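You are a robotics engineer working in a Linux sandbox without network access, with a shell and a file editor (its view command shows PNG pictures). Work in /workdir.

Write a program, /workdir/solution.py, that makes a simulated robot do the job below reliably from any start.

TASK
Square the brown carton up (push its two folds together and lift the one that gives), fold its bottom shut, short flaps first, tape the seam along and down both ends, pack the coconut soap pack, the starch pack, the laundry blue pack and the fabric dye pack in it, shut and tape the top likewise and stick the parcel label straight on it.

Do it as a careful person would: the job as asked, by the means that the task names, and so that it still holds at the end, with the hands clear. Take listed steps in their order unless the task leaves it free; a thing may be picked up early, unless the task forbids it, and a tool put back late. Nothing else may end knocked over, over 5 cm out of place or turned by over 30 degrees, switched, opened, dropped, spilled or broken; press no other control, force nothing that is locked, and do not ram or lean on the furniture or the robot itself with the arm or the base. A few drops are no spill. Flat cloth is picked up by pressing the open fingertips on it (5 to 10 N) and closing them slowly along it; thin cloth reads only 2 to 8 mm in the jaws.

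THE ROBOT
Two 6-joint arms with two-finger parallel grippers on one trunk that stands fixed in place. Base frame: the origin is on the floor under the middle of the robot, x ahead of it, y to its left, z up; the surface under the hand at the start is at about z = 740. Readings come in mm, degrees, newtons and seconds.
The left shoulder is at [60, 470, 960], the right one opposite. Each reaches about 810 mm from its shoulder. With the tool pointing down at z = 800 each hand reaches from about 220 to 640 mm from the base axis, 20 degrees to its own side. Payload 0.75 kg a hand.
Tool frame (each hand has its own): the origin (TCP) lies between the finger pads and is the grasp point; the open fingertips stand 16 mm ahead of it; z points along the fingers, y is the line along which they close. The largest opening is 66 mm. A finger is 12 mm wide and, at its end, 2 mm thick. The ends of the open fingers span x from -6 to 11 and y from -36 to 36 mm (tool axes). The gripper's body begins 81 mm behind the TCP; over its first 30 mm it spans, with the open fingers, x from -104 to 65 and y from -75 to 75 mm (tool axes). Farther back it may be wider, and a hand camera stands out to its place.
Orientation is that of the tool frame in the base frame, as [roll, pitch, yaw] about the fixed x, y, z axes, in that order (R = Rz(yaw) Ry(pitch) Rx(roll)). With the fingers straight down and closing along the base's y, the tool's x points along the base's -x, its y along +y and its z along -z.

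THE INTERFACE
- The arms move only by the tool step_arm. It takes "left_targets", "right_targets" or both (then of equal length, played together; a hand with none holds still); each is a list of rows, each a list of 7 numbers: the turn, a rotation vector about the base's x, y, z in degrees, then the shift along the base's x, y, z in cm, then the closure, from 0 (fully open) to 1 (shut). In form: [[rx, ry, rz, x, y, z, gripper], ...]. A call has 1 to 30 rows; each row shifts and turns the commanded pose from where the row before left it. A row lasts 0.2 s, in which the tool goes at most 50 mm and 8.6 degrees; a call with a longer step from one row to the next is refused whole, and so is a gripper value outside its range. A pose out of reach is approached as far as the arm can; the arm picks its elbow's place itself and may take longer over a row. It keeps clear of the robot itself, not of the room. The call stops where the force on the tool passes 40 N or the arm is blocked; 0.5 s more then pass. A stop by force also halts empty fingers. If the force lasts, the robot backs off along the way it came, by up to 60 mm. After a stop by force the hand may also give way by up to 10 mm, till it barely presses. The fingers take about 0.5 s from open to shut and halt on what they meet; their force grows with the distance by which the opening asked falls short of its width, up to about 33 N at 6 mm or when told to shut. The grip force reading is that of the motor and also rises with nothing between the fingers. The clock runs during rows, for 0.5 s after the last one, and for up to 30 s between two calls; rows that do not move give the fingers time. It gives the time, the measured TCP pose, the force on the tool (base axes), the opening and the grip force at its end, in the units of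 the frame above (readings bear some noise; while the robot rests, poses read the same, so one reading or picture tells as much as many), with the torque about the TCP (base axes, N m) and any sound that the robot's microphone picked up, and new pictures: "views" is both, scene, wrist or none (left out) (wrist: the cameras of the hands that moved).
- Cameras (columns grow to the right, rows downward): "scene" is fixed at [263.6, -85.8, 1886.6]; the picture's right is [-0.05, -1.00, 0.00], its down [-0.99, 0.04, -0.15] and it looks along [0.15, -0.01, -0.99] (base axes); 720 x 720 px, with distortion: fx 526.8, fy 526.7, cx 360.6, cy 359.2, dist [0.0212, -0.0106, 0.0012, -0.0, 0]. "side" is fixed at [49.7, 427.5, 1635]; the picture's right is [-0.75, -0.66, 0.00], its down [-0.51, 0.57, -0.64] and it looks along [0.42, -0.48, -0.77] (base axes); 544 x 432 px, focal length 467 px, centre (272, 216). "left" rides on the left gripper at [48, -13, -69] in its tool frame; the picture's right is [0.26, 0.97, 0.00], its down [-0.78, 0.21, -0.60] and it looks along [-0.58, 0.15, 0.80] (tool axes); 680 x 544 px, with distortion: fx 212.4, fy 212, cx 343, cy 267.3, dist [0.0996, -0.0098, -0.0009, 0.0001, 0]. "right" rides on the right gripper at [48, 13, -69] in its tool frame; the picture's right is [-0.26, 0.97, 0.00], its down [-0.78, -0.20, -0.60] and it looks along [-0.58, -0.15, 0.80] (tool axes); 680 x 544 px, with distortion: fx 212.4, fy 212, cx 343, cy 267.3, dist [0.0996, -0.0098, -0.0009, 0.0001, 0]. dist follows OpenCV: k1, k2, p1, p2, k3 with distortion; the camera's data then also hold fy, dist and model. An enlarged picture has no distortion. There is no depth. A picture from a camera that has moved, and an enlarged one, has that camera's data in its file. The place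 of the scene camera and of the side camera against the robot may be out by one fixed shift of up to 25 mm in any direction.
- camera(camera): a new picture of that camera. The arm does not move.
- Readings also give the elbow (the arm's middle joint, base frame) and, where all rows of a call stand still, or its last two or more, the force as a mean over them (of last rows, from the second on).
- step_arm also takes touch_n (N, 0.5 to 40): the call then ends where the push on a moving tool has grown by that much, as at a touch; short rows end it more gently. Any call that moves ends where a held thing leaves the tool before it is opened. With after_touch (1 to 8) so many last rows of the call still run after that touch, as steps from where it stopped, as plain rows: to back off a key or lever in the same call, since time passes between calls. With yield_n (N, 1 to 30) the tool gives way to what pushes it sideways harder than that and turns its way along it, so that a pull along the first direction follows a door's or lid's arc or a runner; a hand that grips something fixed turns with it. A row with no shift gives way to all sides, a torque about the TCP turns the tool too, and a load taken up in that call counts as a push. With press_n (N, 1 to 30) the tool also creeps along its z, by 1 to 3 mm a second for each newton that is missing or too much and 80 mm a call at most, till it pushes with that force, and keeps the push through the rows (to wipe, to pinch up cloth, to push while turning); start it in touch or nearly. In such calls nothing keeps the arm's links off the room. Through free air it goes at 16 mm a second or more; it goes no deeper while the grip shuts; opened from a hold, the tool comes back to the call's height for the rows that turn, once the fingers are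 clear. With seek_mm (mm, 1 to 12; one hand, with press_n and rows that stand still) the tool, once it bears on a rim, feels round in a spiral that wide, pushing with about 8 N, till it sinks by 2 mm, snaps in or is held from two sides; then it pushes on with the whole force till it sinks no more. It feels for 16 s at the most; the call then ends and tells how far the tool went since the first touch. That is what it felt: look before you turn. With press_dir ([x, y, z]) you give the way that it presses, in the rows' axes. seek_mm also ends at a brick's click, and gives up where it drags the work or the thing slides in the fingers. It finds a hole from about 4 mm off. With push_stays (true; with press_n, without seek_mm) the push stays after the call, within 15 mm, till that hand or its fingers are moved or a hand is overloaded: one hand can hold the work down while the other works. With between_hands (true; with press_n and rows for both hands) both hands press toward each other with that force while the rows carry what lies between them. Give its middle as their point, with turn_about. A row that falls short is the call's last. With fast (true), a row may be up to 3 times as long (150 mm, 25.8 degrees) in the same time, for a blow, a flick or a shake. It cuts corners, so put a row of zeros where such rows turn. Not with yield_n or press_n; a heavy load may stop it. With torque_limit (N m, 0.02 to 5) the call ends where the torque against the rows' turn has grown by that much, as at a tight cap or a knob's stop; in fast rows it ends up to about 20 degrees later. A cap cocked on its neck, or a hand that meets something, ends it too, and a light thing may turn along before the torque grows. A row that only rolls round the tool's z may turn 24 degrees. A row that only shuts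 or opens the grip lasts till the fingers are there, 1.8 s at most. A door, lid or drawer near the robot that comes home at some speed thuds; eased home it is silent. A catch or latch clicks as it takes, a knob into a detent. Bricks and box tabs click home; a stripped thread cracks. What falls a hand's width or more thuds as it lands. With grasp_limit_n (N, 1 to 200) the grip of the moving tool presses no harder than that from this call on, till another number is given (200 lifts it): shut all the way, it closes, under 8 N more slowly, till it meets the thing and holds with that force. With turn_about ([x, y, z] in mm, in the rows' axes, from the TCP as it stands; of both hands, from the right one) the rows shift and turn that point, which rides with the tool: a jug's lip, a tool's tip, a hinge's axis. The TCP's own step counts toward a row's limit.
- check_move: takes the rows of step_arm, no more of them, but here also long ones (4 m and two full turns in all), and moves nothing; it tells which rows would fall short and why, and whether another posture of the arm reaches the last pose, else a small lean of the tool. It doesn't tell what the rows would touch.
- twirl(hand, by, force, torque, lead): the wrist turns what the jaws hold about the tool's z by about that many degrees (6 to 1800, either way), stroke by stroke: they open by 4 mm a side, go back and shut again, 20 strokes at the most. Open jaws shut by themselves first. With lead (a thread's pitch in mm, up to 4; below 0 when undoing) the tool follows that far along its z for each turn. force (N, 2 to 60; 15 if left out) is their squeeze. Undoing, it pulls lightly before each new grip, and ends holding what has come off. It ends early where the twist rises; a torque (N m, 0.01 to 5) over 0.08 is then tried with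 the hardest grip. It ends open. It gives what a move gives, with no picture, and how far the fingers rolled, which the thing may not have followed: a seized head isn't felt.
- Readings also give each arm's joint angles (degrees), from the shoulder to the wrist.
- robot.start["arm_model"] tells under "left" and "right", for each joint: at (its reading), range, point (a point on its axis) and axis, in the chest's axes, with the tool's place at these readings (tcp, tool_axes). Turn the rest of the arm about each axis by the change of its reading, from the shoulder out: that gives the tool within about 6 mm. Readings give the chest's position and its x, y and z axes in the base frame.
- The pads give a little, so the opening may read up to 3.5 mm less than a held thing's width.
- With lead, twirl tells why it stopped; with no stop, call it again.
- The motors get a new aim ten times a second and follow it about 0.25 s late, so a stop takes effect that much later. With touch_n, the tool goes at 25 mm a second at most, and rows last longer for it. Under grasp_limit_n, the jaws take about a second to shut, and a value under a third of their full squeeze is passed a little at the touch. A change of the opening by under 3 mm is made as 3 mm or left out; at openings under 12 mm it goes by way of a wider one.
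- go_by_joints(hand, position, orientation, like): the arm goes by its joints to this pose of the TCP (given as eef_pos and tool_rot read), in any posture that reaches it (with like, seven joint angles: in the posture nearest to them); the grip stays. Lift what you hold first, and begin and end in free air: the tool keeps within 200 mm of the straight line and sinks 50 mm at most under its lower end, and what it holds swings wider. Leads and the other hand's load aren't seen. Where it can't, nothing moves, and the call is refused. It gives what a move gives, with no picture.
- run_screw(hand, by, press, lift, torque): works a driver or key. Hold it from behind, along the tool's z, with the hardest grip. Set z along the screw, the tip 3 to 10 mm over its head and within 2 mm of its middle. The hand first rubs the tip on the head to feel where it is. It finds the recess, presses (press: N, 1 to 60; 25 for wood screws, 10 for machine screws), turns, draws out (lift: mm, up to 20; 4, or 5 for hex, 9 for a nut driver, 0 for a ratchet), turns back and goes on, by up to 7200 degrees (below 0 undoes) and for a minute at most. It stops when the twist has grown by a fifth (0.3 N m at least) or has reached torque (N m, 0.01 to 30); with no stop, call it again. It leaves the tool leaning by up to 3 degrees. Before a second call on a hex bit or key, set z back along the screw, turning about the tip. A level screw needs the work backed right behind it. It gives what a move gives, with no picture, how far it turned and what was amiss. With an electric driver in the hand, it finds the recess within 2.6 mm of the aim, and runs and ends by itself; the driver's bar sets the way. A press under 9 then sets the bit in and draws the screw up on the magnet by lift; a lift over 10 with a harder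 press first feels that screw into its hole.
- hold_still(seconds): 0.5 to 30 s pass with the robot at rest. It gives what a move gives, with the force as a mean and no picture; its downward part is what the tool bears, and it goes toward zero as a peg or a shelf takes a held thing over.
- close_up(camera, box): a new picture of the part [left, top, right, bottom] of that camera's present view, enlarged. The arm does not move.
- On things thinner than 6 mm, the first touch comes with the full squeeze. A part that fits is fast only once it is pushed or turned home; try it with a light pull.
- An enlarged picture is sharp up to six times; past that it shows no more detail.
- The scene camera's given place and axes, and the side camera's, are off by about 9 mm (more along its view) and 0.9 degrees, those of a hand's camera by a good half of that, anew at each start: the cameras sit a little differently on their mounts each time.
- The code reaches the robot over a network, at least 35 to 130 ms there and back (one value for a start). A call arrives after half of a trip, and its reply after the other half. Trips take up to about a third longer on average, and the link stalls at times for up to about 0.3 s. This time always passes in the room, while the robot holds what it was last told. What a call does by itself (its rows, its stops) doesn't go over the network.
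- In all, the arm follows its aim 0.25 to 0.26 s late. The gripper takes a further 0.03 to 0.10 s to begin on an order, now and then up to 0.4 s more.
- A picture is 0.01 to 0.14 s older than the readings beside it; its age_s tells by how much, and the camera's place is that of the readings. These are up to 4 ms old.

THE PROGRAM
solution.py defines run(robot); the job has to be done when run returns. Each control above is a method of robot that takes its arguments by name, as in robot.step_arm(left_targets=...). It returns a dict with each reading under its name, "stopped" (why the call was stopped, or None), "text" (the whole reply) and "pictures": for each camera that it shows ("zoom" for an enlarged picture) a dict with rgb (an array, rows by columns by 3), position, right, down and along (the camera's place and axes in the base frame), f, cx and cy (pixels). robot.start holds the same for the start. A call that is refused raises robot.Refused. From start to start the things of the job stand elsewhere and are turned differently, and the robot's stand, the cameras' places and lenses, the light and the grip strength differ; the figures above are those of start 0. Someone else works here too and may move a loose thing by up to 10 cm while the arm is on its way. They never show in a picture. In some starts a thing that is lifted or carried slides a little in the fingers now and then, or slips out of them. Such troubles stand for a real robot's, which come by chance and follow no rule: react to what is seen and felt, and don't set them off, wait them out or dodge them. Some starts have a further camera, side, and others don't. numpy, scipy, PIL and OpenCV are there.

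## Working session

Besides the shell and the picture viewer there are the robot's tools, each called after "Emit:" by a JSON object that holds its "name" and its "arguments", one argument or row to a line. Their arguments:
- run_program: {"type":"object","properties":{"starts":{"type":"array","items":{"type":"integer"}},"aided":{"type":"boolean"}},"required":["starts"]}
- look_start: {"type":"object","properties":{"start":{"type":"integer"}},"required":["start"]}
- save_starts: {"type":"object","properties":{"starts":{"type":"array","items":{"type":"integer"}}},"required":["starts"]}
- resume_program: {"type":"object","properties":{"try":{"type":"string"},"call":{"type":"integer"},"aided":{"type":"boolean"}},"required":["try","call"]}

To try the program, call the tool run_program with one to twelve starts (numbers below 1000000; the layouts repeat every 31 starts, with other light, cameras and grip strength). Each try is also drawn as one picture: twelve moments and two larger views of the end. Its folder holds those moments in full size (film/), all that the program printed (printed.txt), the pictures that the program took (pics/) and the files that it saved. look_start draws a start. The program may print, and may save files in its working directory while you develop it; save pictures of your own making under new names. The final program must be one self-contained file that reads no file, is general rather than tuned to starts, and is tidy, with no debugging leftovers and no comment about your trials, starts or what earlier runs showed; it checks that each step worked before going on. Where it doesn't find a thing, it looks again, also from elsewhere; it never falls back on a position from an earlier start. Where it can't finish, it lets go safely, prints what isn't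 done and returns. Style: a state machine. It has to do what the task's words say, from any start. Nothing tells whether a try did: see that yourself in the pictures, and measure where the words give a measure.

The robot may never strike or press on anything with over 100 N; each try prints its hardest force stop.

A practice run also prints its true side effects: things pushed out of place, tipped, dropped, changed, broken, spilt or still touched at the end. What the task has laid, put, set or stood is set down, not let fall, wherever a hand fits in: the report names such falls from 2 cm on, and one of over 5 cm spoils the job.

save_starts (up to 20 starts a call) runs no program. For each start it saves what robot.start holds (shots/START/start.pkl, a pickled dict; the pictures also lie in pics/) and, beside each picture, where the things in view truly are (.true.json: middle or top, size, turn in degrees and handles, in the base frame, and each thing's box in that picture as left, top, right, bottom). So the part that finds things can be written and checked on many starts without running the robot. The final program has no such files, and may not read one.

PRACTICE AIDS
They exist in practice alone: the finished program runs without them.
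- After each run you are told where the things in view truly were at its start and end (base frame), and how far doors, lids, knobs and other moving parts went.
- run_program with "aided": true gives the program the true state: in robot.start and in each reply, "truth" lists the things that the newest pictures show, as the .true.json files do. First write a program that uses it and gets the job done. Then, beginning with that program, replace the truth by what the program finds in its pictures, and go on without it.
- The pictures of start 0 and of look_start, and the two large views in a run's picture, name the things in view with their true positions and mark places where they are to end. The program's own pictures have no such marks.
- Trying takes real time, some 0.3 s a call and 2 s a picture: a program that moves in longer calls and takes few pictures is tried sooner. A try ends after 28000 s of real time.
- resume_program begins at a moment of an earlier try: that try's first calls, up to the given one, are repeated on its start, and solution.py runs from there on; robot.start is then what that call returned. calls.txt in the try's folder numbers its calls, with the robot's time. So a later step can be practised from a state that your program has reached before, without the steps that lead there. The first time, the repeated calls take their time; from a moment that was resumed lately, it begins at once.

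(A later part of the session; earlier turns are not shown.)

```bash
cd /workdir && sed -n 481,968p src/d_job.py; cat src/e_machine.py
```

```text
    def slide_gun(self, goal):
        """Takes the lying tape gun by its handle and slides it to the goal."""
        body, G = self.body, self.seen["tape gun"].place

        def plan(option):
            side, lean = option
            start, end, ways = G.at(GUN_BALANCE[0]), goal.at(GUN_BALANCE[0]), []
            for k in np.linspace(0, 1, 7):
                P = Place(*(start + (end - start) * k)[:2], G.heading + wrap(goal.heading - G.heading) * k).moved(-GUN_BALANCE[0])
                R = leaning(P.n * side, (-P.u, lean))
                ways.append(Way(P.at(*GUN_GRIP) + Z * GUN_HEIGHT + R @ FINGERTIPS, R))
            return {"right": [Way(ways[0].p + Z * 120, ways[0].R, 0.25), *ways, Way(ways[-1].p + Z * 120, R)]}

        option = body.choose([(side, lean) for lean in (GUN_LEAN, 8, 25) for side in (1, -1)], plan)
        body.swing({"right": plan(option)["right"][0]})
        G = self.confirm("tape gun", "right")
        _, at, *sliding, above = plan(option)["right"]
        self.take_handle(at, 200)
        body.move({"right": sliding}, 10, 5)
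        body.grip("right", 0.4)
        body.move({"right": above}, 15)
        if not self.find_gun().near(goal, 15, 12):
            raise Trouble("the tape gun did not slide to its place")

    def lifting(self, G):
        """The waypoints that raise the handle of the gun lying at G, with its nose on the table, and then lift it."""
        def plan(twist):
            H = Place(*G.at(*GUN_GRIP)[:2], G.heading + twist)
            ways = []
            for droop, lean in zip(np.linspace(0, GUN_ANGLE, 5), np.linspace(GUN_LEAN, 0, 5)):
                R = leaning(-H.n, (-H.u, lean))
                handle = Z * (GUN_HEIGHT + GUN_GRIP[2]) - H.u * GUN_NOSE
                ways.append(Way(H.at(GUN_NOSE) + turn(H.n * droop) @ handle + R @ FINGERTIPS, R))
            return {"right": [Way(ways[0].p + Z * 120, ways[0].R), *ways, Way(ways[-1].p + Z * 100 + X * 35, R)]}

        return plan(self.body.choose(sorted(range(-16, 17), key=abs), plan, 1.5))["right"]

    def fetch_gun(self):
        """Grips the handle lightly and raises it, so that the gun swings in the jaws with its nose on the table."""
        body, arm, home = self.body, self.body.arms["right"], self.gun_home
        body.grip("right", 0.25)
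        G = self.find_gun()
        if arm.leeway(self.lifting(G)) < 0:
            self.gun_home = home
            self.slide_gun(home)
        body.swing({"right": self.lifting(self.seen["tape gun"].place)[0]._replace(grip=0.25)})
        _, flat, *raised, lifted = self.lifting(self.confirm("tape gun", "right"))
        self.take_handle(flat, 12)
        self.gun_axes = np.stack([vec(cos(GUN_ANGLE), 0, sin(GUN_ANGLE)), -Y, vec(sin(GUN_ANGLE), 0, -cos(GUN_ANGLE))], 1)
        arm.weight, arm.weight_at = GUN_WEIGHT * 0.75, ZERO
        body.move({"right": raised}, 10)
        body.grip("right", 1.0, grasp_limit_n=200)
        arm.weight, arm.weight_at = GUN_WEIGHT, self.gun_axes @ (GUN_BALANCE - GUN_GRIP)
        body.move({"right": lifted}, 14)
        self.check_gun()
        return self.hold_flaps

    def check_gun(self):
        """Measures how the gun sits in the fingers and makes its roller the working point."""
        arm = self.body.arms["right"]
        hold = self.body.holds("right") and self.eyes.gun_in_hand((self.gun_axes @ -GUN_GRIP, self.gun_axes))
        if not hold:
            raise Trouble("the tape gun does not sit in the fingers")
        handle, self.gun_axes = hold
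        arm.point = handle + self.gun_axes @ GUN_ROLLER
        arm.load = [cylinder(handle + self.gun_axes @ vec(x, y, 0), self.gun_axes, radius + 14, 34) for x, y, radius in GUN_DISCS]

    def roller(self, u, z, tilt, push=ZERO, twist=0):
        """The roller's middle over the seam, z above the shut flaps, the handle tilted toward the far end.

        The gun gives in the jaws before its roller bears on a wall, so the hand may twist on about its grip.
        """
        K = self.carton
        gun, hand = (turn(-K.n * angle) @ np.stack([-Z, K.u, -K.n], 1) for angle in (tilt, tilt + twist))
        p = K.at(u, 0, SEAM_HEIGHT[self.face] + z) + (hand - gun) @ (GUN_ROLLER - GUN_GRIP)
        return Way(p, hand @ self.gun_axes.T, None, push)

    def on_wall(self, end, z, tilt, out=0):
        """The roller pressed on the near (1) or the far (-1) end wall."""
        return self.roller(end * (ROLLING + out), z, tilt, -end * self.carton.u * 4.5, -end * self.twist)

    def roll_wall(self, end, start, stop):
        """Rolls along an end wall, and again with more pressure unless the tape is heard to unroll."""
        for self.twist in WALL_TWIST[end] + vec(0, 3, 6):
            self.body.move({"right": self.on_wall(end, start, WALL_TILT[end])}, 4)
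            self.body.sounds = []
            self.body.move({"right": self.on_wall(end, stop, WALL_TILT[end])}, 3)
            if "rip" in self.body.sounds:
                return True
        return False

    def hold_flaps(self):
        """Presses both long flaps down with the open left hand."""
        body = self.body
        K = self.carton
        top = SEAM_HEIGHT[self.face]
        R = leaning(K.n, (-K.u, 45))
        body.swing({"left": Way(K.at(-40, 0, top + 100), R, 0.15)})
        self.confirm("carton", "scene", "left")
        body.move({"left": [Way(K.at(5, 0, top + 65)), Way(K.at(5, 0, top + 47))]}, 12)
        body.settle("left")
        body.move({"left": [Way(K.at(5, 0, top + 27), push=-Z * 8), Way(K.at(5, 0, top + 4), R, 0.5, -Z * 20)]}, 5)
        return self.start_tape

    def start_tape(self):
        """Rolls the tape up the near end."""
        body, roller, depth, tilt = self.body, self.roller, TAPE_DOWN[self.face][0], WALL_TILT[1]
        body.swing({"right": roller(ROLLING + 35, 25, 6)})
        self.check_gun()
        body.move({"right": [roller(ROLLING + 22, -15, 0), roller(ROLLING + 14, -depth, tilt)]}, 15)
        body.settle("right", within=2)
        if not self.roll_wall(1, -depth, -10):
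            raise Trouble("the tape did not take hold")
        return self.round_edge

    def round_edge(self):
        """Rolls up over the near edge and along the first part of the seam."""
        body, roller = self.body, self.roller
        body.move({"right": [self.on_wall(1, 10, WALL_TILT[1]), roller(110, 24, 0), roller(92, 22, 0)]}, 4)
        body.sounds = []
        body.move({"right": [roller(92, 12, 0, -Z * 14), roller(58, 12, 10, -Z * 14)]}, 4)
        if set(body.sounds) & {"rip", "snap"} != {"rip"}:
            raise Trouble("the tape did not come round the edge")
        return self.shift_hold

    def shift_hold(self):
        """Moves the left hand off the seam, while the roller keeps the flaps down."""
        body, K, top = self.body, self.carton, SEAM_HEIGHT[self.face]
        self.nudge({"left": Z * 18}, 6)
        body.move({"left": [Way(K.at(-20, 10, top + 35), grip=1.0),
                            Way(K.at(-50, 58, top + 25), leaning(K.n, (K.n, 42), (-K.u, 20)))]}, 12)
        self.track_carton()
        body.move({"left": [Way(self.carton.at(-50, 58, top + 3)), Way(push=-Z * 22)]}, 6)
        return self.tape_seam

    def tape_seam(self):
        """Rolls the rest of the seam, up to the far edge."""
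        body = self.body
        body.sounds = []
        body.move({"right": self.roller(-94, 12, 10, -Z * 14)}, 8)
        behind = np.clip(body.miss("right") @ self.carton.u, 0, 10)
        self.track_carton()
        body.move({"right": self.roller(-102 - behind, 12, 10, -Z * 14)}, 4)
        return self.tape_far_end

    def tape_far_end(self):
        """Carries the tape over the far edge and rolls it down the wall."""
        body, roller, tilt = self.body, self.roller, WALL_TILT[-1]
        body.move({"right": [roller(-ROLLING - 10, 17, 20), roller(-ROLLING - 20, 0, 50), roller(-ROLLING - 14, -14, tilt)]}, 6, 5)
        unbroken = set(body.sounds) & {"rip", "snap"} == {"rip"}
        self.strip_whole = self.roll_wall(-1, -15, -TAPE_DOWN[self.face][1]) and unbroken
        return self.cut_tape

    def cut_tape(self):
        """Tips the blade into the tape."""
        body, depth = self.body, TAPE_DOWN[self.face][1]
        for rise, tilt in ((0, 52), (0, 45), (0, 40), (0, 35), (1, 30), (6, 25), (12, 20)):
            if "snap" not in body.sounds:
                blade = max(0, 25 * cos(tilt) - 10 * sin(tilt) - ROLLER_RADIUS)
                body.move({"right": self.on_wall(-1, rise - depth, tilt, blade)}, 3, 3)
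        return self.clear_seam

    def clear_seam(self):
        body, K, roller = self.body, self.carton, self.roller
        body.move({"right": [roller(-ROLLING - 33, -35, 38), roller(-ROLLING - 45, 0, 25), roller(-ROLLING - 20, 50, 5)]}, 14)
        self.nudge({"left": Z * 30})
        self.nudge({"left": Z * 60 + K.n * 30 - K.u * 40}, 25)
        self.park("left")
        body.move({"right": roller(ROLLING + 30, 35, 8)})
        if not self.strip_whole or "snap" not in body.sounds:
            raise Trouble("the tape was not laid and cut in one piece")
        self.done.add(f"tape the {self.face}")
        return self.lay_gun_down

    def lay_gun_down(self):
        body, arm = self.body, self.body.arms["right"]
        arm.point = FINGERTIPS
        above, flat, *raised, lifted = self.lifting(self.gun_home)
        body.swing({"right": lifted})
        body.move({"right": raised[-1]}, 10)
        arm.unload()
        body.move({"right": [*raised[-2::-1], Way(flat.p - Z * 2, flat.R)]}, 10)
        body.grip("right", 0.25, grasp_limit_n=200)
        body.move({"right": above}, 15)
        return self.tidy_gun

    def tidy_gun(self):
        if not self.find_gun().moved(GUN_BALANCE[0]).near(self.gun_home.moved(GUN_BALANCE[0]), 28, 18):
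            self.slide_gun(self.gun_home)
        self.done.add("put the tape gun back")
        return self.check_seam

    def check_seam(self):
        """Makes sure that the flaps lie shut and that the dark gap between them shows nowhere."""
        seen = self.find_carton(standing(self.face, 90, 90, 12), standing(self.face, 88, 53, 12))
        if f"tape the {self.face}" not in self.done:
            return self.fetch_gun
        if seen.shape[1::2].min() < 75 or self.eyes.bare_seam(seen.place, SEAM_HEIGHT[self.face]):
            self.done.remove(f"tape the {self.face}")
            raise Trouble("the tape does not cover the seam")
        return self.turn_over if self.face == "bottom" else self.fetch_label

    # ---- turning it over and packing it

    def turn_over(self):
        """Squeezes the carton by its long walls; the open left hand rolls it about the tip of the shut right hand."""
        body = self.body
        K, S, aloft = self.carton, self.choose_station("top"), Place(375, -10, -28)
        balance, wall = 96, WIDTH / 2 + CARD

        def hold(P, z, lean, roll, gap=0.0, push=18):
            aim = -P.n * sin(lean) - Z * cos(lean)
            left = Way(P.at(0, wall + gap + 8.5 * cos(lean), z), axes(aim, turn(P.n * roll) @ -P.u), 0.45, -P.n * push)
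            right = Way(P.at(0, -wall - gap - 4, z), leaning(P.n, (-P.n, 52), (P.u, 35)), 1.0, P.n * push)
            return left, right

        def both(poses, *pace):
            body.move(dict(zip(HANDS, map(list, zip(*poses)))), *pace)

        def rolled(way):
            return [hold(aloft, 205, 90, way * a) for a in (0, 60, 120, 180)]

        for arm in body.arms.values():
            arm.point = FINGERTIPS + X * 2.5
        way = body.choose((1, -1), lambda way: {"left": [pose[0] for pose in rolled(way)]})
        body.swing(dict(zip(HANDS, hold(K, 215, 60, 0, 30, 0))))
        self.confirm("carton", "scene", *HANDS)
        both([hold(K, balance, 60, 0, 14, 0)], 15)
        body.settle(*HANDS)
        both([hold(K, balance, 60, 0, 0, 0), hold(K, balance, 60, 0)], 4)
        both([hold(K, balance + 40, 60, 0)], 12)
        if (body.miss("right") - body.miss("left")) @ K.n > 25:
            raise Trouble("the carton is not between the hands")
        both([hold(K, 195, 70, 0), *rolled(way)], 12, 6)
        self.face, self.station = "top", S
        rest = SEAM_HEIGHT["bottom"] - balance
        both([hold(S, 150, 72, 180), hold(S, rest + 15, 66, 180)], 12, 5)
        both([hold(S, rest - 2, 66, 180), hold(S, rest - 2, 66, 180, 0, 0), hold(S, rest, 66, 180, 14, 0)], 4)
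        both([hold(S, 215, 55, 180, 30, 0)], 15)
        for arm in body.arms.values():
            arm.unload()
        self.find_carton(standing("top", 0, 0, 3), near=S)
        return self.spread_flaps

    def spread_flaps(self):
        """Bends the long flaps outward, to make room for the hand."""
        body, K = self.body, self.carton

        def both(poses, step):
            body.move({hand: [self.at_long_flap(K, hand, *pose) for pose in poses] for hand in HANDS}, step)

        body.swing({hand: self.at_long_flap(K, hand, 0, 110, -30) for hand in HANDS})
        self.confirm("carton", "scene", *HANDS)
        both([(0, 62, -24)], 14)
        body.settle(*HANDS, within=2.5)
        both([(0, 60, -11), (-10, 60, -10, -2), (-20, 60, -8, -3), (-35, 58, -6, -5), (-50, 58, -5, -6), (-65, 58, -4, -7)], 5)
        body.wait(3)
        both([(-45, 60, -6, -2), (-25, 62, -14), (-10, 115, -20)], 12)
        if self.find_carton(standing("top", 0, SPREAD["top"]), standing("top", 0, -10, 12)).shape[1::2].max() > -22:
            raise Trouble("a long flap did not stay spread")
        return self.fetch_pack

    def next_pack(self):
        return next((name for name in PACKS if f"pack the {name}" not in self.done), None)

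    def fetch_pack(self):
        """Takes the next pack from wherever it lies."""
        body, K, name = self.body, self.carton, self.next_pack()
        try:
            P = self.find_from_above("left", lying_pack(name), self.seen[name].place, (130, 130), range(-90, 90, 10))
        except Trouble:
            P = self.find_from_above("left", lying_pack(name), K.moved(0, 40), (260, 260), range(-90, 90, 10))
        (_, width, height), lean = PACKS[name][0], PACKING[name][2]
        toward = unit((P.centre - SHOULDER["left"]) * [1, 1, 0])
        obstacles = [Block(K, 227, 250, 180)]
        if Block(K, LENGTH, WIDTH, 100).distance(P.centre[None]) < 0:
            obstacles = [wall for side in (1, -1) for wall in (Block(K.moved(side * (LENGTH / 2 + 50)), 100, 300, 175),
                                                               Block(K.moved(0, side * (WIDTH / 2 + 50)), 300, 100, 105))]

        def plan(option):
            roll, more, facing, pull = option
            F = Place(*P.centre[:2], P.heading + facing)
            R = turn(F.u * roll) @ leaning(F.n, (-F.u, lean + more))
            tip = F.at(0, 0, TRAY_FLOOR + height - PACK_BITE)
            above = tip + Z * 40 - R[:, 2] * 30
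            return {"left": [Way(p, R) for p in (above + Z * 140 - toward * pull, above + Z * 60 - toward * pull / 2, above, tip)]}

        option = body.choose(product((0, 8, -8, 16, -16), (0, 8, -8, 14), (0, 180), (0, 80, 130)), plan, 6, obstacles)
        high, over, _, _ = plan(option)["left"]
        body.swing({"left": high._replace(grip=0.0)})
        body.move({"left": over})
        P = self.confirm(name, "left")
        *lifted, at = plan(option)["left"]
        body.move({"left": [lifted[-1], at]}, 14)
        body.settle("left")
        if abs(body.grip("left", 1.0) - width) > 6:
            body.grip("left", 0.0)
            raise Trouble(f"the {name} is not in the fingers")
        body.move({"left": lifted[::-1]}, 14)
        return self.stow_pack

    def stow_pack(self):
        body, K, name = self.body, self.carton, self.next_pack()
        (length, width, height), (u, n, lean) = PACKS[name][0], PACKING[name]
        roll, low = 12 * np.sign(n), FLOOR + height - PACK_BITE + 10

        def inside(u, n, z, lean, roll=0):
            return Way(K.at(u, n, z), turn(K.u * roll) @ leaning(K.n, (-K.u, lean)))

        def plan(lean):
            return {"left": [inside(-40, 0, 240, 25), inside(-12, 0, 140, max(lean, 10)),
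                             inside((u - 12) / 2, n / 3, 95, lean, roll / 3), inside(u, n * 0.85, low + 25, lean, roll)]}

        lean = body.choose([lean + more for more in (0, 4, 8, 12)], plan)
        outside, entry = inside(-140, 40, 250, 25), plan(lean)["left"]
        body.swing({"left": outside})
        self.confirm("carton", "scene", "right")
        body.move({"left": entry[:2]}, 16)
        body.settle("left", within=2)
        body.move({"left": [*entry[2:], inside(u, n - 4 * np.sign(n), low, lean, roll)]}, 8)
        body.grip("left", 1 - (width + 8) / FULL_OPENING)
        body.move({"left": [*entry[::-1], outside]}, 16)
        slot = self.find_carton(standing("top", 0, SPREAD["top"])).place.moved(u, n)
        spots = np.mgrid[-length / 3:length / 3:9j, -width / 3:width / 3:5j, FLOOR + height:200:200].T[0]
        if self.eyes.look(["scene"], slot.centre, 200)[0].evidence(BROWN, slot.placed(spots)).mean() > 0.3:
            raise Trouble(f"the {name} is not in its place in the carton")
        self.done.add(f"pack the {name}")
        return self.fetch_pack if self.next_pack() else self.fold_short_flaps

    # ---- the label

    def at_label(self, F, u, z, dip, grip=None):
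        """The right fingertips on a label that points along F.u and slopes down by dip."""
        askew = self.label_hold[0]
        along, normal = F.u * cos(dip) - Z * sin(dip), F.u * sin(dip) + Z * cos(dip)
        return Way(F.at(u, 0, z), axes(along * cos(askew) + F.n * sin(askew), normal), grip)

    def label_place(self):
        """Along the seam on the left flap, pointing so that the hand comes from the right."""
        return self.carton.moved(0, LABEL_ASIDE, 0 if self.label_hold[0] > 0 else 180)

    def label_ways(self, F):
        """Brings the label's far end down on the carton and lowers the near end round it."""
        top, free, steeper = SEAM_HEIGHT["top"], LABEL[0] - LABEL_BITE, (abs(self.label_hold[0]) - 30) / 3
        arc = [self.at_label(F, LABEL[0] / 2 - free * cos(slope), top + 3 + free * sin(slope), dip + steeper)
               for slope, dip in ((48, 38), (36, 36), (24, 34), (13, 33), (5, 32))]
        return [Way(arc[0].p + Z * 50, arc[0].R), *arc]

    def fetch_label(self):
        body = self.body
        L = self.find_label()
        bite, shelf = LABEL_BITE - LABEL[0] / 2, FEEDER[2]
        between = Way(vec(400, -280, 1050), leaning(-X))

        def plan(option):
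            self.label_hold = option
            dip = option[1]
            poses = ((bite - 32, shelf + 80, dip, 0.55), (bite - 30, shelf + 12, dip), (bite, shelf, dip),
                     (bite - 12, shelf + 35, dip), (bite - 15, shelf + 150, dip))
            return {"right": [*[self.at_label(L, *pose) for pose in poses], between, *self.label_ways(self.label_place())]}

        option = body.choose([(askew, dip) for dip in (35, 42) for askew in (30, 40, -30, -40, 48, -48)], plan, 4)
        body.swing({"right": plan(option)["right"][0]})
        L = self.confirm("label", "scene", "right")
        before, at, *lifted = plan(option)["right"][1:5]
        body.move({"right": before}, 12)
        body.settle("right")
        body.move({"right": at}, 6)
        body.settle("right")
        body.grip("right", 1.0)
        body.move({"right": lifted}, 8)
        body.swing({"right": between})
        return self.lay_label

    def lay_label(self):
        """Allows for how the label sits in the fingers, lays it down and pins it with the left hand before letting go."""
        body, K, F, top = self.body, self.carton, self.label_place(), SEAM_HEIGHT["top"]
        body.swing({"right": self.label_ways(F)[0]})
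        self.confirm("carton", "scene", "left")
        tips = body.pose("right")[0]
        T = Place(*tips[:2], F.heading)
        held = self.find([held_label(tips[2] - TABLE, 45)], T, (20, 20), range(-24, 25, 6),
                         lambda attempt: self.from_aside(attempt, ["left"]))
        twist, bite = wrap(held.place.heading - T.heading) * cos(held.shape[0]), LABEL[0] / 2 - LABEL_BITE
        above, *arc = self.label_ways(F.moved(-bite, 0, -twist).moved(bite, -T.local(held.place.centre)[1]))
        body.move({"right": above})
        body.swing({"left": Way(F.at(35, 0, top + 90) + K.n * 50, leaning(K.u, (K.n, 36), (-K.u, 5)), 1.0)})
        body.move({"right": arc[0]}, 10)
        body.settle("right")
        self.label_down = True
        body.move({"right": arc[1:]}, 6)
        body.move({"left": [Way(F.at(30, 0, top + 30) + K.n * 5), Way(F.at(30, 0, top + 1)), Way(push=-Z * 10)]}, 8)
        body.move({"left": Way(F.at(0, 0, top + 1))}, 6)
        body.grip("right", 0.75)
        body.move({"right": [Way(arc[-1].p - F.u * 28 + Z * 6), Way(arc[-1].p - F.u * 45 + Z * 90)]}, 6)
        self.nudge({"left": Z * 50})
        self.park("right")
        return self.press_label

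    def press_label(self):
        body = self.body
        F, top = self.carton.moved(0, LABEL_ASIDE), SEAM_HEIGHT["top"]
        R = leaning(F.n, (-F.u, 28))
        body.swing({"left": Way(F.at(0, 0, top + 50), R, 0.2)})
        for u, grip in ((0, 0.2), (44, 0.2), (44, 0.8), (-44, 0.8), (-44, 0.2)):
            body.move({"left": [Way(F.at(u, 0, top + 20), grip=grip), Way(F.at(u, 0, top + 3)), Way(push=-Z * 12),
                                Way(push=ZERO), Way(F.at(u, 0, top + 20))]}, 10)
        self.nudge({"left": Z * 60})
        K = self.find_carton(standing("top", 90, 90, 3)).place
        L = self.find([flat_label(top)], self.label_place(), (50, 50), range(-24, 25, 6), self.from_aside).place
        corners = np.abs(K.local(upright_box(L, (*LABEL, 0), 0, WHITE)[0][1])).max(0)
        if abs(wrap(L.heading - K.heading, 180)) > 8 or corners[0] > END_WALL or corners[1] > WIDTH / 2 + 2 * CARD:
            print("The label is on the carton, but not straight on its top.")
        else:
            self.done.add("stick the label on")
        return None

    # ---- after a trouble

    def recover(self, failed):
        """Takes the hands out of the work, looks at how things stand and gives the state to go on from."""
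        body = self.body
        if body.holds("right") and body.arms["right"].weight:
            self.withdraw("right", "left")
            self.park("left")
            return self.lay_gun_down
        if failed == self.stow_pack and body.holds("left"):
            self.withdraw("left")
            self.find_carton(self.seen["carton"].thing, hands=["right"])
            return failed
        if failed == self.lay_label and not self.label_down:
            return self.recover_label()
        self.release(failed)
        if failed in (self.make_room, self.square, self.stand_up):
            seen = self.find_carton(lying(FLAT, 0.2), lying(20), lying(50), lying(83), standing("bottom", 0, 0, 3))
            if len(seen.shape) == 1 and seen.shape[0] < 70:
                return self.size_up
            self.done.add("square the carton up")
            return self.stand_up if len(seen.shape) == 1 else self.fold_short_flaps
        if failed in (self.fold_short_flaps, self.fold_long_flaps):
            seen = self.find_carton(*[standing(self.face, short, long, 15) for short, long
                                      in ((85, SPREAD[self.face]), (85, 0), (88, 53), (45, SPREAD[self.face]), (0, SPREAD[self.face]))])
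            return self.fold_long_flaps if seen.shape[1::2].max() > 30 else self.fold_short_flaps
        if self.gun_handled or failed in (self.fetch_gun, self.check_seam):
            return self.tidy_gun
        if failed == self.turn_over and self.face == "top":
            self.find_carton(standing("top", 0, 0, 3), near=self.station)
            return self.spread_flaps
        if failed == self.spread_flaps:
            self.find_carton(standing("top", 0, 0, 12), standing("top", 0, SPREAD["top"], 12))
        elif self.done:
            self.find_carton(self.seen["carton"].thing)
        return {self.stow_pack: self.fetch_pack, self.lay_label: self.press_label}.get(failed, failed)

    def recover_label(self):
        """Keeps the fingers shut on the label, unless it is seen to be on the feeder still."""
        self.withdraw("right", "left")
        self.find_carton(self.seen["carton"].thing)
        try:
            self.find_label()
        except Trouble:
            return self.lay_label
        return self.fetch_label

    def release(self, failed):
        """Sets down what is being carried, lets go and takes the hands clear."""
        body = self.body
        if failed == self.turn_over and body.arms["left"].point[0]:
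            self.set_down(*HANDS)
            across = unit(body.aim("left")[0] - body.aim("right")[0])
            self.nudge({"left": across * 15, "right": -across * 15})
        for hand in HANDS:
            if body.arms[hand].grip == 1 and body.opening(hand) > 2 and failed != self.fetch_label:
                self.set_down(hand)
        self.let_go(*HANDS)

    def give_up(self, failed):
        """Leaves the work as it is, with the tape gun back on the table and the hands clear."""
        def lay_gun_down():
            if self.body.holds("right") and self.body.arms["right"].weight:
                self.withdraw("right", "left")
                self.lay_gun_down()

        for step in (lay_gun_down, lambda: self.release(failed), lambda: self.park(*HANDS)):
            try:
                step()
            except Trouble as trouble:
                print(f"While letting go: {trouble}.")


def work(job, state):
    """Runs the states; after a trouble it recovers and goes on, up to three times for each state of a step."""
    troubles, failed = Counter(), None
    while state:
        try:
            state, failed = job.recover(failed) if failed else state(), None
        except Trouble as trouble:
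            print(f"{state.__name__}: {trouble}.")
            key, failed = (state.__name__, job.face, job.next_pack()), state
            troubles[key] += 1
            if troubles[key] > 3:
                return job.give_up(failed)


def run(robot):
    job = Job(robot)
    work(job, job.get_ready)
    undone = [step for step in STEPS if step not in job.done]
    print(f"Not done: {'; '.join(undone)}." if undone else "The parcel is packed, taped and labelled.")
```

```bash
cd /workdir && cat dev/shim.py; cat dev/x1.py; cat mk.py; cat dev/seam.py
```

```text
# ================= dev shim
import pickle, re, time, base64, io, traceback
from PIL import Image
np.set_printoptions(precision=1,suppress=True,linewidth=160)
DRY=False
def log(*a):
    s=re.sub(r'\[ ','[',re.sub(r'  +',' ',' '.join(str(x) for x in a)))
    if DRY: DRYLOG.append(s); return
    with open('log.txt','a') as f: print(s,file=f)
GL=globals()
def light(t):
    try: return ('T',t.name,[type(c.cell_contents).__name__ for c in t.model.__closure__ or []])
    except Exception: return None
THINGS={}
def remember(f):
    def g(*a,**k):
        t=f(*a,**k); THINGS[id(t)]=(f.__name__,a,k,t); return t
    g.__name__=f.__name__; return g
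for _n in ('lying','standing','lying_pack','flat_label','held_label'): GL[_n]=remember(GL[_n])
class Pk(pickle.Pickler):
    def persistent_id(s,o):
        if isinstance(o,Thing): return ('thing',)+THINGS[id(o)][:3] if id(o) in THINGS else ('name',[k for k,v in GL.items() if v is o][0])
        if isinstance(o,type) and GL.get(o.__name__) is o: return ('name',o.__name__)
class Upk(pickle.Unpickler):
    def persistent_load(s,n): return GL[n[1]] if n[0]=='name' else GL[n[1]](*n[2],**n[3])
def dumps(o): f=io.BytesIO(); Pk(f).dump(o); return f.getvalue()
def brief(r): return {k:v for k,v in r.items() if k.startswith(('left_','right_')) or k=='t'}
class DevBody(Body):
    n=0; truth={}; job=None; quiet=False; cur=''
    def __getstate__(s): return {k:v for k,v in s.__dict__.items() if k not in('robot','reading','states')}
    def call(s,control,**a):
        r=Body.call(s,control,**a); s.n+=1; s.take(r)
        odd={k:v for k,v in r.items() if not k.startswith(('left_','right_','chest','stops so','head pan')) and 'allow a turn' not in k and k not in('t','text','pictures','truth') and v}
        if odd: log(f'  NOTE#{s.n}',str(odd)[:200])
        return r
    def take(s,r):
        if r.get('truth'): s.truth={**s.truth,**{t['name'].replace('brown carton','c').replace('blue tape ',''):dict(t,n=s.n) for t in r['truth']}}
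    def mark(s,name):
        if DRY: return
        if not hasattr(s,'states'): s.states={}
        s.cur=name; s.stamp=s.reading['t']; s.stampq=s.joints('right'); s.states[s.n]=(name,dumps(s.job)); pickle.dump(s.states,open('states.pkl','wb')); log(f'== {name} @{s.n} t{s.reading["t"]:.0f}')
    def play(s,paths):
        try: Body.play(s,paths)
        finally:
            if not DRY and not s.quiet and len(next(iter(paths.values())))>1: log(f"#{s.n}",*[f"{h[0]} p{s.pose(h)[0].round().astype(int)} e{s.miss(h).round().astype(int)} F{vec(*s.reading[h+'_contact_force']).round().astype(int)} g{s.opening(h):.0f}" for h in paths if np.linalg.norm(s.miss(h))>0 ])
        if not DRY and not s.quiet and s.cur in TRACE: TRACE[s.cur](s.job)
    def grip(s,h,c,**k):
        t=s.reading['t']; w=Body.grip(s,h,c,**k); log(f"#{s.n} grip {h[0]} {c:.2f} -> {w} F{s.reading[h+'_gripper_force']} {s.reading['t']-t:.1f}s"); return w
    def swing(s,*a,**k):
        was=s.quiet; s.quiet=True
        try: Body.swing(s,*a,**k)
        finally: s.quiet=was
    def snap(s,name,P=None,mm=260):
        if DRY: return
        e=s.job.eyes; was=e.keep; e.keep=False; v=e.look(['scene'],vec(400,-30,830) if P is None else P,mm)[0]; e.keep=was
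        Image.fromarray(np.clip(v.rgb,0,255).astype('u1')).save(f'p{s.n:03d}_{name}.png'); s.tell()
    def flaps(s): return ' '.join(f"{k[2:].replace(' bottom','B').replace(' top','T').replace(' flap','').replace(' wall','W').replace('left','l').replace('right','r').replace('front','f').replace('back','b')}{v['now']:.0f}" for k,v in sorted(s.truth.items()) if 'now' in v and abs(v['now'])>4 and s.n-v['n']<4)
    def tell(s):
        t=s.truth
        if t: log('  T',s.flaps(),*[(n,[int(x) for x in t[n]['centre']],t[n].get('yaw'),t[n].get('tilt')) for n in ('c','gun') if n in t])
    def frame(s):
        t=s.truth; c=vec(*t['c']['centre']); t={k:v for k,v in t.items() if t['c']['n']-v['n']<3}
        W=-unit(np.mean([x['axis'] for k,x in t.items() if k.endswith(' wall')],0))
        u=unit(np.mean([vec(*t['c '+k+' flap']['axis'])*g for k,g in (('front top',1),('front bottom',-1),('back top',-1),('back bottom',1)) if 'c '+k+' flap' in t],0))
        skew=np.mean([t[k]['now'] if 'left' in k or 'right' in k else 180-t[k]['now'] for k in t if k.endswith(' wall')])
        u=unit(u-W*(u@W)); return c,u,W,np.cross(u,W),skew
    def true_place(s,thing):
        t=s.truth
        if thing.name=='carton':
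            if len(thing.usual)==1: return Place(*t['c']['centre'][:2],t['c']['yaw'])
            c,u,w,n,skew=s.frame(); return Place(*(c+n*76.75+u*75*cos(skew))[:2],wrap(atan2(u[1],u[0])+45,180)-45)
        if thing.name=='tape gun': return Place(*t['gun']['handles'][0][:2],t['gun']['yaw'])
        if thing.name=='label': return Place(*t['parcel label']['centre'][:2],t['parcel label']['yaw']+90)
        return Place(*t[thing.name]['centre'][:2],t[thing.name]['yaw'])
class DevEyes(Eyes):
    keep=True
    def __getstate__(s):
        d=dict(s.__dict__); d['scene']=dict(s.scene,rgb=s.scene['rgb'].shape); del d['overview']; return d
    def view(s,camera,picture):
        v=Eyes.view(s,camera,picture); b=s.body
        if s.keep and not DRY and picture is not s.scene and s.greys:
            Image.fromarray(picture['rgb']).save(f'L{b.n:03d}_{camera}.png')
            with open('looks.pkl','ab') as f: pickle.dump((b.n,camera,{k:x for k,x in picture.items() if k!='rgb'},brief(b.reading),b.truth),f)
        return v
    def tell(s,tag,g):
        b=s.body; err=''
        try:
            T=b.true_place(g.thing)
            if hasattr(s,'gauge'): A,B=s.gauge; T=Place(*A.at(*B.local(T.centre)[:2])[:2],T.heading+A.heading-B.heading)
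            err=f"err {T.local(g.place.centre)[:2]} {wrap(g.place.heading-T.heading,180):.1f}"+(' | '+b.flaps() if g.thing.name=='carton' else '')
        except Exception: pass
        log(f"  {tag}#{b.n} {g.thing.name[:7]} {g.place.centre[:2].round().astype(int)} {g.place.heading:.0f} {np.round(g.shape).astype(int) if len(g.shape) else ''} s{g.support:.2f} d{g.doubt:.1f}",err)
    def locate(s,*a):
        s.inner=True; g=Eyes.locate(s,*a); s.inner=False; s.tell('see',g); return g
    def refine(s,*a):
        g=Eyes.refine(s,*a)
        if not getattr(s,'inner',0): s.tell('conf',g)
        return g
    def calibrate(s,K,edges):
        r=Eyes.calibrate(s,K,edges); log(f'  cal {r[0]:.2f} n{len(edges)}',*[x for a in s.body.arms.values() for x in (a.offset,a.shift)],s.scene_error)
        if s.body.truth: s.gauge=r[1],s.body.true_place(lying(2)); log('  gauge',(s.gauge[0].centre-s.gauge[1].centre)[:2],round(s.gauge[0].heading-s.gauge[1].heading,1))
        return r
    def gun_in_hand(s,hold):
        r=Eyes.gun_in_hand(s,hold); b=s.body; tr=''
        if 'gun' in b.truth and b.truth['gun']['n']==b.n:
            t=b.truth['gun']; p,R=b.pose('right'); p=p-R@b.arms['right'].point; H=R.T@(vec(*t['handles'][0])-p); d=R.T@(vec(*t['centre'])-vec(*t['handles'][0]))
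            tr=f"true {H} {atan2(d[2],d[0]):.1f} side {atan2(d[1],np.hypot(d[0],d[2]))+10.5:.1f}"
        log(f'  inhand#{b.n}',r and f"{r[0]} {atan2(r[1][2,0],r[1][0,0]):.1f} side {90-np.degrees(np.arccos(r[1][1,0])):.1f}",tr); return r
Body_,Eyes_=Body,Eyes
def boot(robot,state):
    if state:
        def off(c):
            b=c[1].body; b.reading=robot.start
            if hasattr(b,'stamp'): return abs(b.stamp-robot.start['t'])+np.abs(b.stampq-b.joints('right')).sum()
            return sum(np.abs(b.arms[h].aim-b.joints(h)).sum() for h in HANDS)
        Arm.load=[]; name,job=min([(n,Upk(io.BytesIO(d)).load()) for n,d in state],key=off); b=job.body; b.robot=robot; b.reading=robot.start; e=job.eyes
        e.scene['rgb']=np.zeros(e.scene['rgb'],'u1'); e.overview=e.view('scene',e.scene)
        if not hasattr(job,'done'):
            job.done=set(STEPS[:3] +STEPS[3:3+len(job.packed)] if job.face=='top' else STEPS[:2]); job.gun_home=job.seen['tape gun'].place; job.gun_handled=True; job.taping=False
            for a in b.arms.values(): a.load=[]; a.adrift=False
        return job,name
    job=DevJob.__new__(DevJob); b=DevBody(robot); b.job=job; b.take(robot.start); e=DevEyes(b)
    GL['Body'],GL['Eyes']=lambda r:b,lambda x:e
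    try: job.__init__(robot)
    finally: GL['Body'],GL['Eyes']=Body_,Eyes_
    return job,'get_ready'
class Stop(Exception): pass
def drive(robot,state,until=None,first=None):
    job,name=boot(robot,state); b=job.body
    def marked(f):
        def g(self,*a):
            b.mark(f.__name__ if not a else f'{f.__name__}:{a[0].__name__}')
            if until and until(self,f.__name__): raise Stop
            try: return f(self,*a)
            except Trouble as e:
                log('TROUBLE',f.__name__,e); b.snap('trouble',mm=330); raise
        g.__name__=f.__name__; return g
    for n in STATES: setattr(DevJob,n,marked(getattr(DevJob,n)))
    name=first or name
    try: work(job,job.recover(getattr(job,name[8:])) if name.startswith('recover:') else getattr(job,name))
    except Stop: pass
    except Exception: log('CRASH',traceback.format_exc()[-600:])
    b.mark('end'); log('UNDONE',[x for x in STEPS if x not in job.done]); b.snap('end',mm=200); return job
STATES='get_ready calibrate survey size_up make_room square stand_up fold_short_flaps fold_long_flaps fetch_gun hold_flaps start_tape round_edge shift_hold tape_seam tape_far_end cut_tape clear_seam lay_gun_down tidy_gun check_seam turn_over spread_flaps fetch_pack stow_pack fetch_label lay_label press_label recover give_up'.split()
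STATE=None; TRACE={}
def gunlog(job,tag='',look=True):
    b=job.body
    if look: e=job.eyes; e.keep=False; v=e.look(['scene'],job.carton.at(z=150),230)[0]; e.keep=True; Image.fromarray(np.clip(v.rgb,0,255).astype('u1')).save(f'g{b.n:03d}.png')
    g=b.truth['gun']; K=b.true_place(standing('top',0,0)); top=SEAM_HEIGHT[job.face]
    H,C=K.local(vec(*g['handles'][0])),K.local(vec(*g['centre'])); d=C-H; T=atan2(d[0],-d[2])-10.5
    r=H+vec(235*sin(T)-33*cos(T),d[1]*2.5,-235*cos(T)-33*sin(T)-top)
    p,R=b.pose('right'); A=job.carton.local(p)-Z*top; gx=R@job.gun_axes[:,0]
    log('  G',tag,'true',r.round(),round(T),'arm',A.round(),round(atan2(gx@job.carton.u,-gx[2])),'K',job.carton.local(K.centre)[:2].round(),round(K.heading-job.carton.heading),'g',b.opening('right'),'side',round(atan2(d[1],np.hypot(d[0],d[2]))),'tip',round(atan2(b.frame()[2]@K.u,abs(b.frame()[2][2])),1))
class DevJob(Job): pass
def run(robot): drive(robot,STATE)
"""mk.py exp.py [run call]...: builds solution.py from src + shim + experiment (+ saved states for resumes)"""
import sys,pickle,base64,glob,os,zlib
def build(exp): return ''.join(open(f).read() for f in sorted(glob.glob('src/*.py'))+['dev/shim.py'])+open(exp).read()
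if __name__=='__main__':
    src=build(sys.argv[1]); A=sys.argv[2:]
    if A:
        st=[pickle.load(open((f'runs/{r}' if os.path.isdir(f'runs/{r}') else glob.glob(f'runs/{r}*')[0])+'/states.pkl','rb'))[int(c)] for r,c in zip(A[::2],A[1::2])]
        src+=f"import zlib\nSTATE=pickle.loads(zlib.decompress(base64.b64decode({base64.b64encode(zlib.compress(pickle.dumps(st)))!r})))\n"
    open('solution.py','w').write(src)
"""seam.py run face starts...: rectified views of the taped seam (top, near end, far end) from the check_seam looks"""
exec(open('dev/off.py').read())
run,face=sys.argv[1:3]; ims=[]
for s in sys.argv[3:]:
    r=Run(f'{run}_start{s}'); ks=[k for k,v in sorted(r.states.items()) if v[0]=='check_seam' and r.job(k).face==face]
    if not ks: continue
    ns=[n for n in sorted(r.L) if n>ks[-1]][:3]; V=r.views(*ns); j=r.j
    K=j.eyes.locate(V,[standing(face,90,90,3)],j.carton,(130,130),range(-48,49,6)).place; top=SEAM_HEIGHT[face]
    a,b=np.meshgrid(np.arange(-85,85,1.),np.arange(-113.5-80,113.5+80,1.)); out=np.clip(np.abs(b)-113.5,0,None)
    P=K.placed(np.stack([np.clip(-b,-113.5,113.5),-a,top-out],-1)); im=np.zeros(P.shape,'f4')
    for m,nrm in ((out==0,Z),((out>0)&(b<0),K.u),((out>0)&(b>0),-K.u)):
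        c=P[m].mean(0); v=max(V,key=lambda v:unit(v.position-c)@nrm*v.focal[0]/np.linalg.norm(v.position-c)*(sample(v.free,v.project(P))[m].mean()+.05))
        im[m]=(sample(v.rgb,v.project(P))*150/v.grey)[m]
    im=np.clip(im,0,255).astype('u1'); cv2.putText(im,s,(3,14),0,.5,(255,255,255),1); ims.append(im)
sheet(ims,len(ims),170)
```

```bash
cd /workdir && cat src/c_eyes.py
```

```text
# ------------------------------------------------------------------ the things

LENGTH, WIDTH, CARD, FLAP = 220.0, 150.0, 3.5, 76.5     # the carton between its creases, its card, a flap
LONG_WALL, SHORT_WALL = 101.0, 93.0                     # the walls' heights
FLAT = 2.0                                              # the angle between the walls of the flat carton
MIDDLE = {"bottom": 127.0, "top": 52.3}                 # of the walls above the table, with that face up
GUN_ROLL, GUN_ROLLER, GUN_HEIGHT = vec(129.5, 27.3, 0), vec(235, -33, 0), 29.3
PACKS = {"coconut soap pack": ((95, 52, 36), GREEN), "starch pack": ((90, 50, 34), YELLOW),
         "laundry blue pack": ((70, 46, 30), BLUE), "fabric dye pack": ((80, 48, 28), RED)}
TRAY, TRAY_FLOOR = (265, 190, 10), 4.5
LABEL, LABEL_BITE = (114.0, 76.0), 12.0                 # and how far in from its end it is pinched
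FEEDER, FEEDER_AHEAD = (120, 118, 75), 27.0             # and how far its middle is beyond the label's

Thing = namedtuple("Thing", "name model usual spread height gaps doubt", defaults=(1, 1.2))
Thing.__doc__ = """What to look for: model(place, shape) gives its parts, and shape lies within about spread of usual.

Its colour shows at about height, with gaps up to that wide; a sighting may leave its place in that much doubt."""


class Sighting(namedtuple("Sighting", "thing place shape doubt support")):
    """Where a thing was seen, how uncertain that is, and the share of its outline in view that agrees."""

    def sure(self):
        return self.support > 0.55 and self.doubt < self.thing.doubt


def carton(origin, frame, skew, upper=(0, 0, 0, 0), lower=0):
    """The carton's walls and flaps; origin is the middle of a long wall's inner face, the frame's z the tube's axis."""
    u, n, w = frame.T
    across = (u * cos(skew) + n * sin(skew)) * WIDTH
    hinges = [origin - u * LENGTH / 2, origin + u * LENGTH / 2, origin + u * LENGTH / 2 + across, origin - u * LENGTH / 2 + across]
    parts = []
    for a, b, height, angle in zip(hinges, hinges[1:] + hinges[:1], (LONG_WALL, SHORT_WALL) * 2, upper):
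        along = unit(b - a)
        inward = n * (along @ u) - u * (along @ n)
        parts.append(cuboid(a - w * height / 2, b - a, w * height, -inward * CARD))
        for end, fold in ((w, angle), (-w, lower)):
            reach, normal = end * cos(fold) + inward * sin(fold), end * sin(fold) - inward * cos(fold)
            root = a + along * 2.5 + end * height / 2 - (inward + normal) * CARD / 2
            parts.append(cuboid(root, b - a - along * 5, reach * FLAP, normal * CARD))
    return [(BROWN, part) for part in parts]


def lying_carton(K, skew, lift=0.0, tilt=ZERO):
    return carton(K.at(z=CARD + lift), turn(tilt) @ np.stack([K.u, Z, K.n], 1), skew)


def standing_carton(K, face, skew, flaps):
    """The flaps' angles go round from the long one on the -n side."""
    origin = K.at(-cos(skew) * WIDTH / 2, -sin(skew) * WIDTH / 2, MIDDLE[face])
    return carton(origin, yaw(K.heading), skew, flaps, 90 if face == "top" else 0)


def tape_gun(origin, frame):
    """Its handle, roll and hub; origin is in the handle, the frame's x runs to the nose and its z along the roll's axis."""
    handle = cuboid(origin + frame @ vec(-58, -9.7, -14.5), *(frame * [127, 19.4, 29]).T)
    middle = origin + frame @ GUN_ROLL
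    return [(BLUE, handle), (BROWN, cylinder(middle, frame, 53.4, 24.6)),
            (BLUE, cylinder(middle + frame[:, 2] * 24.4, frame, 36.8, 0.1))]


def upright_box(P, size, foot, colour):
    return [(colour, cuboid(P.at(-size[0] / 2, -size[1] / 2, foot), P.u * size[0], P.n * size[1], Z * size[2]))]


def lying(skew, spread=10):
    return Thing("carton", lambda K, shape: lying_carton(K, *shape), [skew], [spread], 10 + 75 * sin(skew))


def standing(face, short, long, spread=6):
    """The carton with that face up and its upper flaps folded in by about these angles."""
    loose = face == "bottom" and short < 45
    return Thing("carton", lambda K, shape: standing_carton(K, face, shape[0], shape[1:]),
                 [90, long, short, long, short], [6 if loose else 1.5, *[spread] * 4], MIDDLE[face] + 20)


def lying_pack(name):
    size, colour = PACKS[name]
    return Thing(name, lambda P, shape: upright_box(P, np.subtract(size, [2.5, 1.5, 0]), TRAY_FLOOR, colour), [], [], size[2], 45)


def held_label(height, slope):
    """The label hanging from fingertips at that height; its shape is its slope and its bank."""
    def model(P, shape):
        along, across, normal = (yaw(P.heading) @ pitch(shape[0]) @ turn(X * shape[1])).T
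        corner = P.at(z=height) - along * LABEL_BITE - across * LABEL[1] / 2
        return [(WHITE, cuboid(corner, along * LABEL[0], across * LABEL[1], normal * 0.2))]

    return Thing("label", model, [slope, 0], [6, 8], height - 40, doubt=2.5)


def flat_label(height):
    return Thing("label", lambda P, shape: upright_box(P, (*LABEL, 0.2), height, WHITE), [], [], height)


LYING_GUN = Thing("tape gun", lambda G, shape: tape_gun(G.at(z=GUN_HEIGHT), yaw(G.heading)), [], [], 45)


def arm_parts(arm, q, opening):
    """Convex bodies that cover an arm: its fingers, then its hand, links and load."""
    elbow, wrist, R, _ = links(arm.hand, q + arm.offset)
    elbow, wrist = elbow + arm.shift, wrist + arm.shift
    tcp = wrist + R[:, 2] * HAND
    rims = [(-10, 15, 6, 20), (-20, 24, 30, -30), (-30, 34, 46, -81)]
    fingers = [tcp + np.array([(x, side * (opening / 2 + y), z) for back, front, thick, z in rims
                               for x in (back, front) for y in (-3, thick)]) @ R.T for side in (1, -1)]
    ball = np.concatenate([np.eye(3), -np.eye(3), (CORNERS - 0.5) * 1.2]) * 58
    return fingers, [tcp + HULL @ R.T * 1.12, np.concatenate([wrist + ball, elbow + ball]),
                     np.concatenate([elbow + ball, SHOULDER[arm.hand] + ball]),
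                     np.concatenate([wrist + ball, tcp - R[:, 2] * 130 + ball]), *[tcp + part @ R.T for part in arm.load]]


def axes_of(picture):
    return Rotation.from_matrix(np.stack([picture["right"], picture["down"], picture["along"]], 1)).as_matrix()


class Eyes:
    """The cameras, their calibration against the arms, and the finding of things."""

    def __init__(self, body):
        self.body = body
        pictures = body.reading["pictures"]
        self.scene = pictures["scene"]
        self.scene_error = np.zeros(6)
        self.lenses, self.greys = {}, {}
        for hand in HANDS:
            R = Rotation.from_euler("xyz", body.reading[hand + "_tool_rot"], degrees=True).as_matrix()
            self.lenses[hand] = R.T @ (pictures[hand]["position"] - body.reading[hand + "_eef_pos"]), R.T @ axes_of(pictures[hand])
        self.greys = {camera: self.view(camera, pictures[camera]).table_grey() for camera in ("scene", *HANDS)}
        self.overview = self.view("scene", self.scene)

    def camera_place(self, camera, q):
        if camera == "scene":
            return self.scene["position"] + self.scene_error[3:], turn(self.scene_error[:3]) @ axes_of(self.scene)
        arm, (position, axes_) = self.body.arms[camera], self.lenses[camera]
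        p, R = forward(camera, q + arm.offset)
        return p + arm.shift + R @ (position + arm.mount[3:]), R @ turn(arm.mount[:3]) @ axes_

    def view(self, camera, picture):
        body = self.body
        q = None if camera == "scene" else body.joints(camera)
        view = View(camera, picture, *self.camera_place(camera, q))
        view.joints = q
        for hand in HANDS:
            fingers, rest = arm_parts(body.arms[hand], body.joints(hand), body.opening(hand))
            for part in fingers + (rest[1:3] if hand == camera else rest):
                view.hide(part)
        view.grey = self.greys.get(camera, view.grey)
        return view

    def look(self, cameras, target, extent):
        """New views; that of the scene camera is enlarged to show extent mm round the target."""
        views = []
        for camera in cameras:
            if camera == "scene":
                size = np.array(self.overview.rgb.shape[1::-1])
                half = min(self.scene["f"] * extent / np.linalg.norm(target - self.overview.position), size.min() / 2)
                middle = np.clip(self.overview.project(target), half, size - half)
                reply = self.body.call("close_up", camera=camera, box=[int(v) for v in (*middle - half, *middle + half)])
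                views.append(self.view(camera, reply["pictures"]["zoom"]))
            else:
                views.append(self.view(camera, self.body.call("camera", camera=camera)["pictures"][camera]))
        return views

    def refine(self, views, thing, place, shape, reaches=(24, 14, 8, 5, 4)):
        found = fit(views, lambda x: thing.model(Place(*x[:3]), x[3:]), [*place.centre[:2], place.heading, *shape],
                    [30, 30, 12, *thing.spread], reaches, 6 if thing.name == "carton" else 3)
        return Sighting(thing, Place(*found.values[:3]), found.values[3:], found.doubt[:3].max(), found.support)

    def locate(self, views, things, near, reach, turns):
        """The best sighting of one of these things within reach of near and turned from it by about one of turns."""
        sightings = []
        for thing in things:
            places = search(views, lambda P: thing.model(P, thing.usual), near, reach, turns, thing.height, gaps=thing.gaps)
            while places:
                sightings.append(self.refine(views, thing, places[0], thing.usual))
                if sightings[-1].support > 0.85 and sightings[-1].sure():
                    return sightings[-1]
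                places = [P for P in places if abs(wrap(P.heading - places[0].heading, 180)) > 30]
        return max(sightings, key=lambda sighting: np.nan_to_num(sighting.support))

    def gun_in_hand(self, hold):
        """The gun's handle and axes in the right tool's frame, which are about as hold gives them; None if it isn't there."""
        p, R = self.body.pose("right")
        tcp = p - R @ self.body.arms["right"].point

        def held(x):
            frame = turn(x[3:]) @ hold[1]
            return hold[0] + x[:3] + (hold[1] - frame) @ hold[1].T @ -hold[0], frame

        found = fit(self.look(["right"], p, 0), lambda x: tape_gun(tcp + R @ held(x)[0], R @ held(x)[1]),
                    np.zeros(6), [5, 0.5, 5, 0.7, 6, 0.7], (16, 10, 6, 4, 3), 3)
        return held(found.values) if found.support > 0.5 else None

    def bare_seam(self, K, height):
        """Whether the gap between the shut flaps shows anywhere as a dark line."""
        view = self.look(["scene"], K.at(z=height), 150)[0]
        pixels = view.project(K.placed(np.moveaxis(np.mgrid[-102:102, -24:25, height:height + 1], 0, -1)[:, :, 0]))
        light = sample(view.rgb, pixels).sum(2).reshape(17, 12, -1).mean(1)
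        dip = 1 - light / np.maximum(cv2.morphologyEx(light, cv2.MORPH_CLOSE, np.ones((1, 11))), 1)
        clear = sample(view.free, pixels).reshape(17, -1).min(1) > 0.99
        return (dip[clear, 8:-8] > 0.1).any()

    def sight_flat(self, view, K):
        """The flat carton's edges in one picture, whatever the error of the camera's place; None if they aren't clear."""
        K = search([view], lambda K: lying_carton(K, FLAT), K, 70, range(-9, 10, 3), 10, 4)[0]
        found = fit([view], lambda x: lying_carton(Place(*x[:3]), FLAT, x[3], vec(*x[4:], 0)),
                    [*K.centre[:2], K.heading, 0, 0, 0], [30, 30, 6, 15, 4, 4], (30, 20, 12, 8, 5, 3))
        return found.edges[0] if found.support > 0.7 else None

    def calibrate(self, K, edges):
        """Fits the arms' offsets and the cameras' places to the flat carton's edges; gives the misfit left, in mm."""
        arms = [self.body.arms[hand] for hand in HANDS]
        spread = vec(*[*[1.5] * 3, *[3] * 3, 10, 10, 3, *[0.5] * 3, *[3] * 3, 0.5] * 2, *[0.7] * 3, *[15] * 3, 0.5, 40, 40, 5)

        def errors(scaled):
            x = scaled * spread
            for arm, own in zip(arms, (x[:16], x[16:32])):
                arm.offset, arm.shift, arm.mount = own[:6], own[6:9], own[9:15]
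            self.scene_error = x[32:38]
            blur = {"left": x[15], "right": x[31], "scene": x[38]}
            for e in edges:
                e.view.position, e.view.axes = self.camera_place(e.view.camera, e.view.joints)
            halo = np.concatenate([blur[e.view.camera] * e.scale for e in edges])
            return misfit(edges, lying_carton(K.moved(*x[39:]), FLAT)) + halo

        def residuals(scaled, width):
            off = errors(scaled)
            return np.concatenate([off / np.sqrt(1 + np.abs(off) / width) / 3, scaled])

        scaled = np.zeros(len(spread))
        for width in (100, 1):
            scaled = least_squares(residuals, scaled, args=(width,), max_nfev=12, ftol=1e-3).x
        left = np.median(np.abs(errors(scaled)))
        self.overview = self.view("scene", self.scene)
        return left, K.moved(*(scaled * spread)[39:])
```

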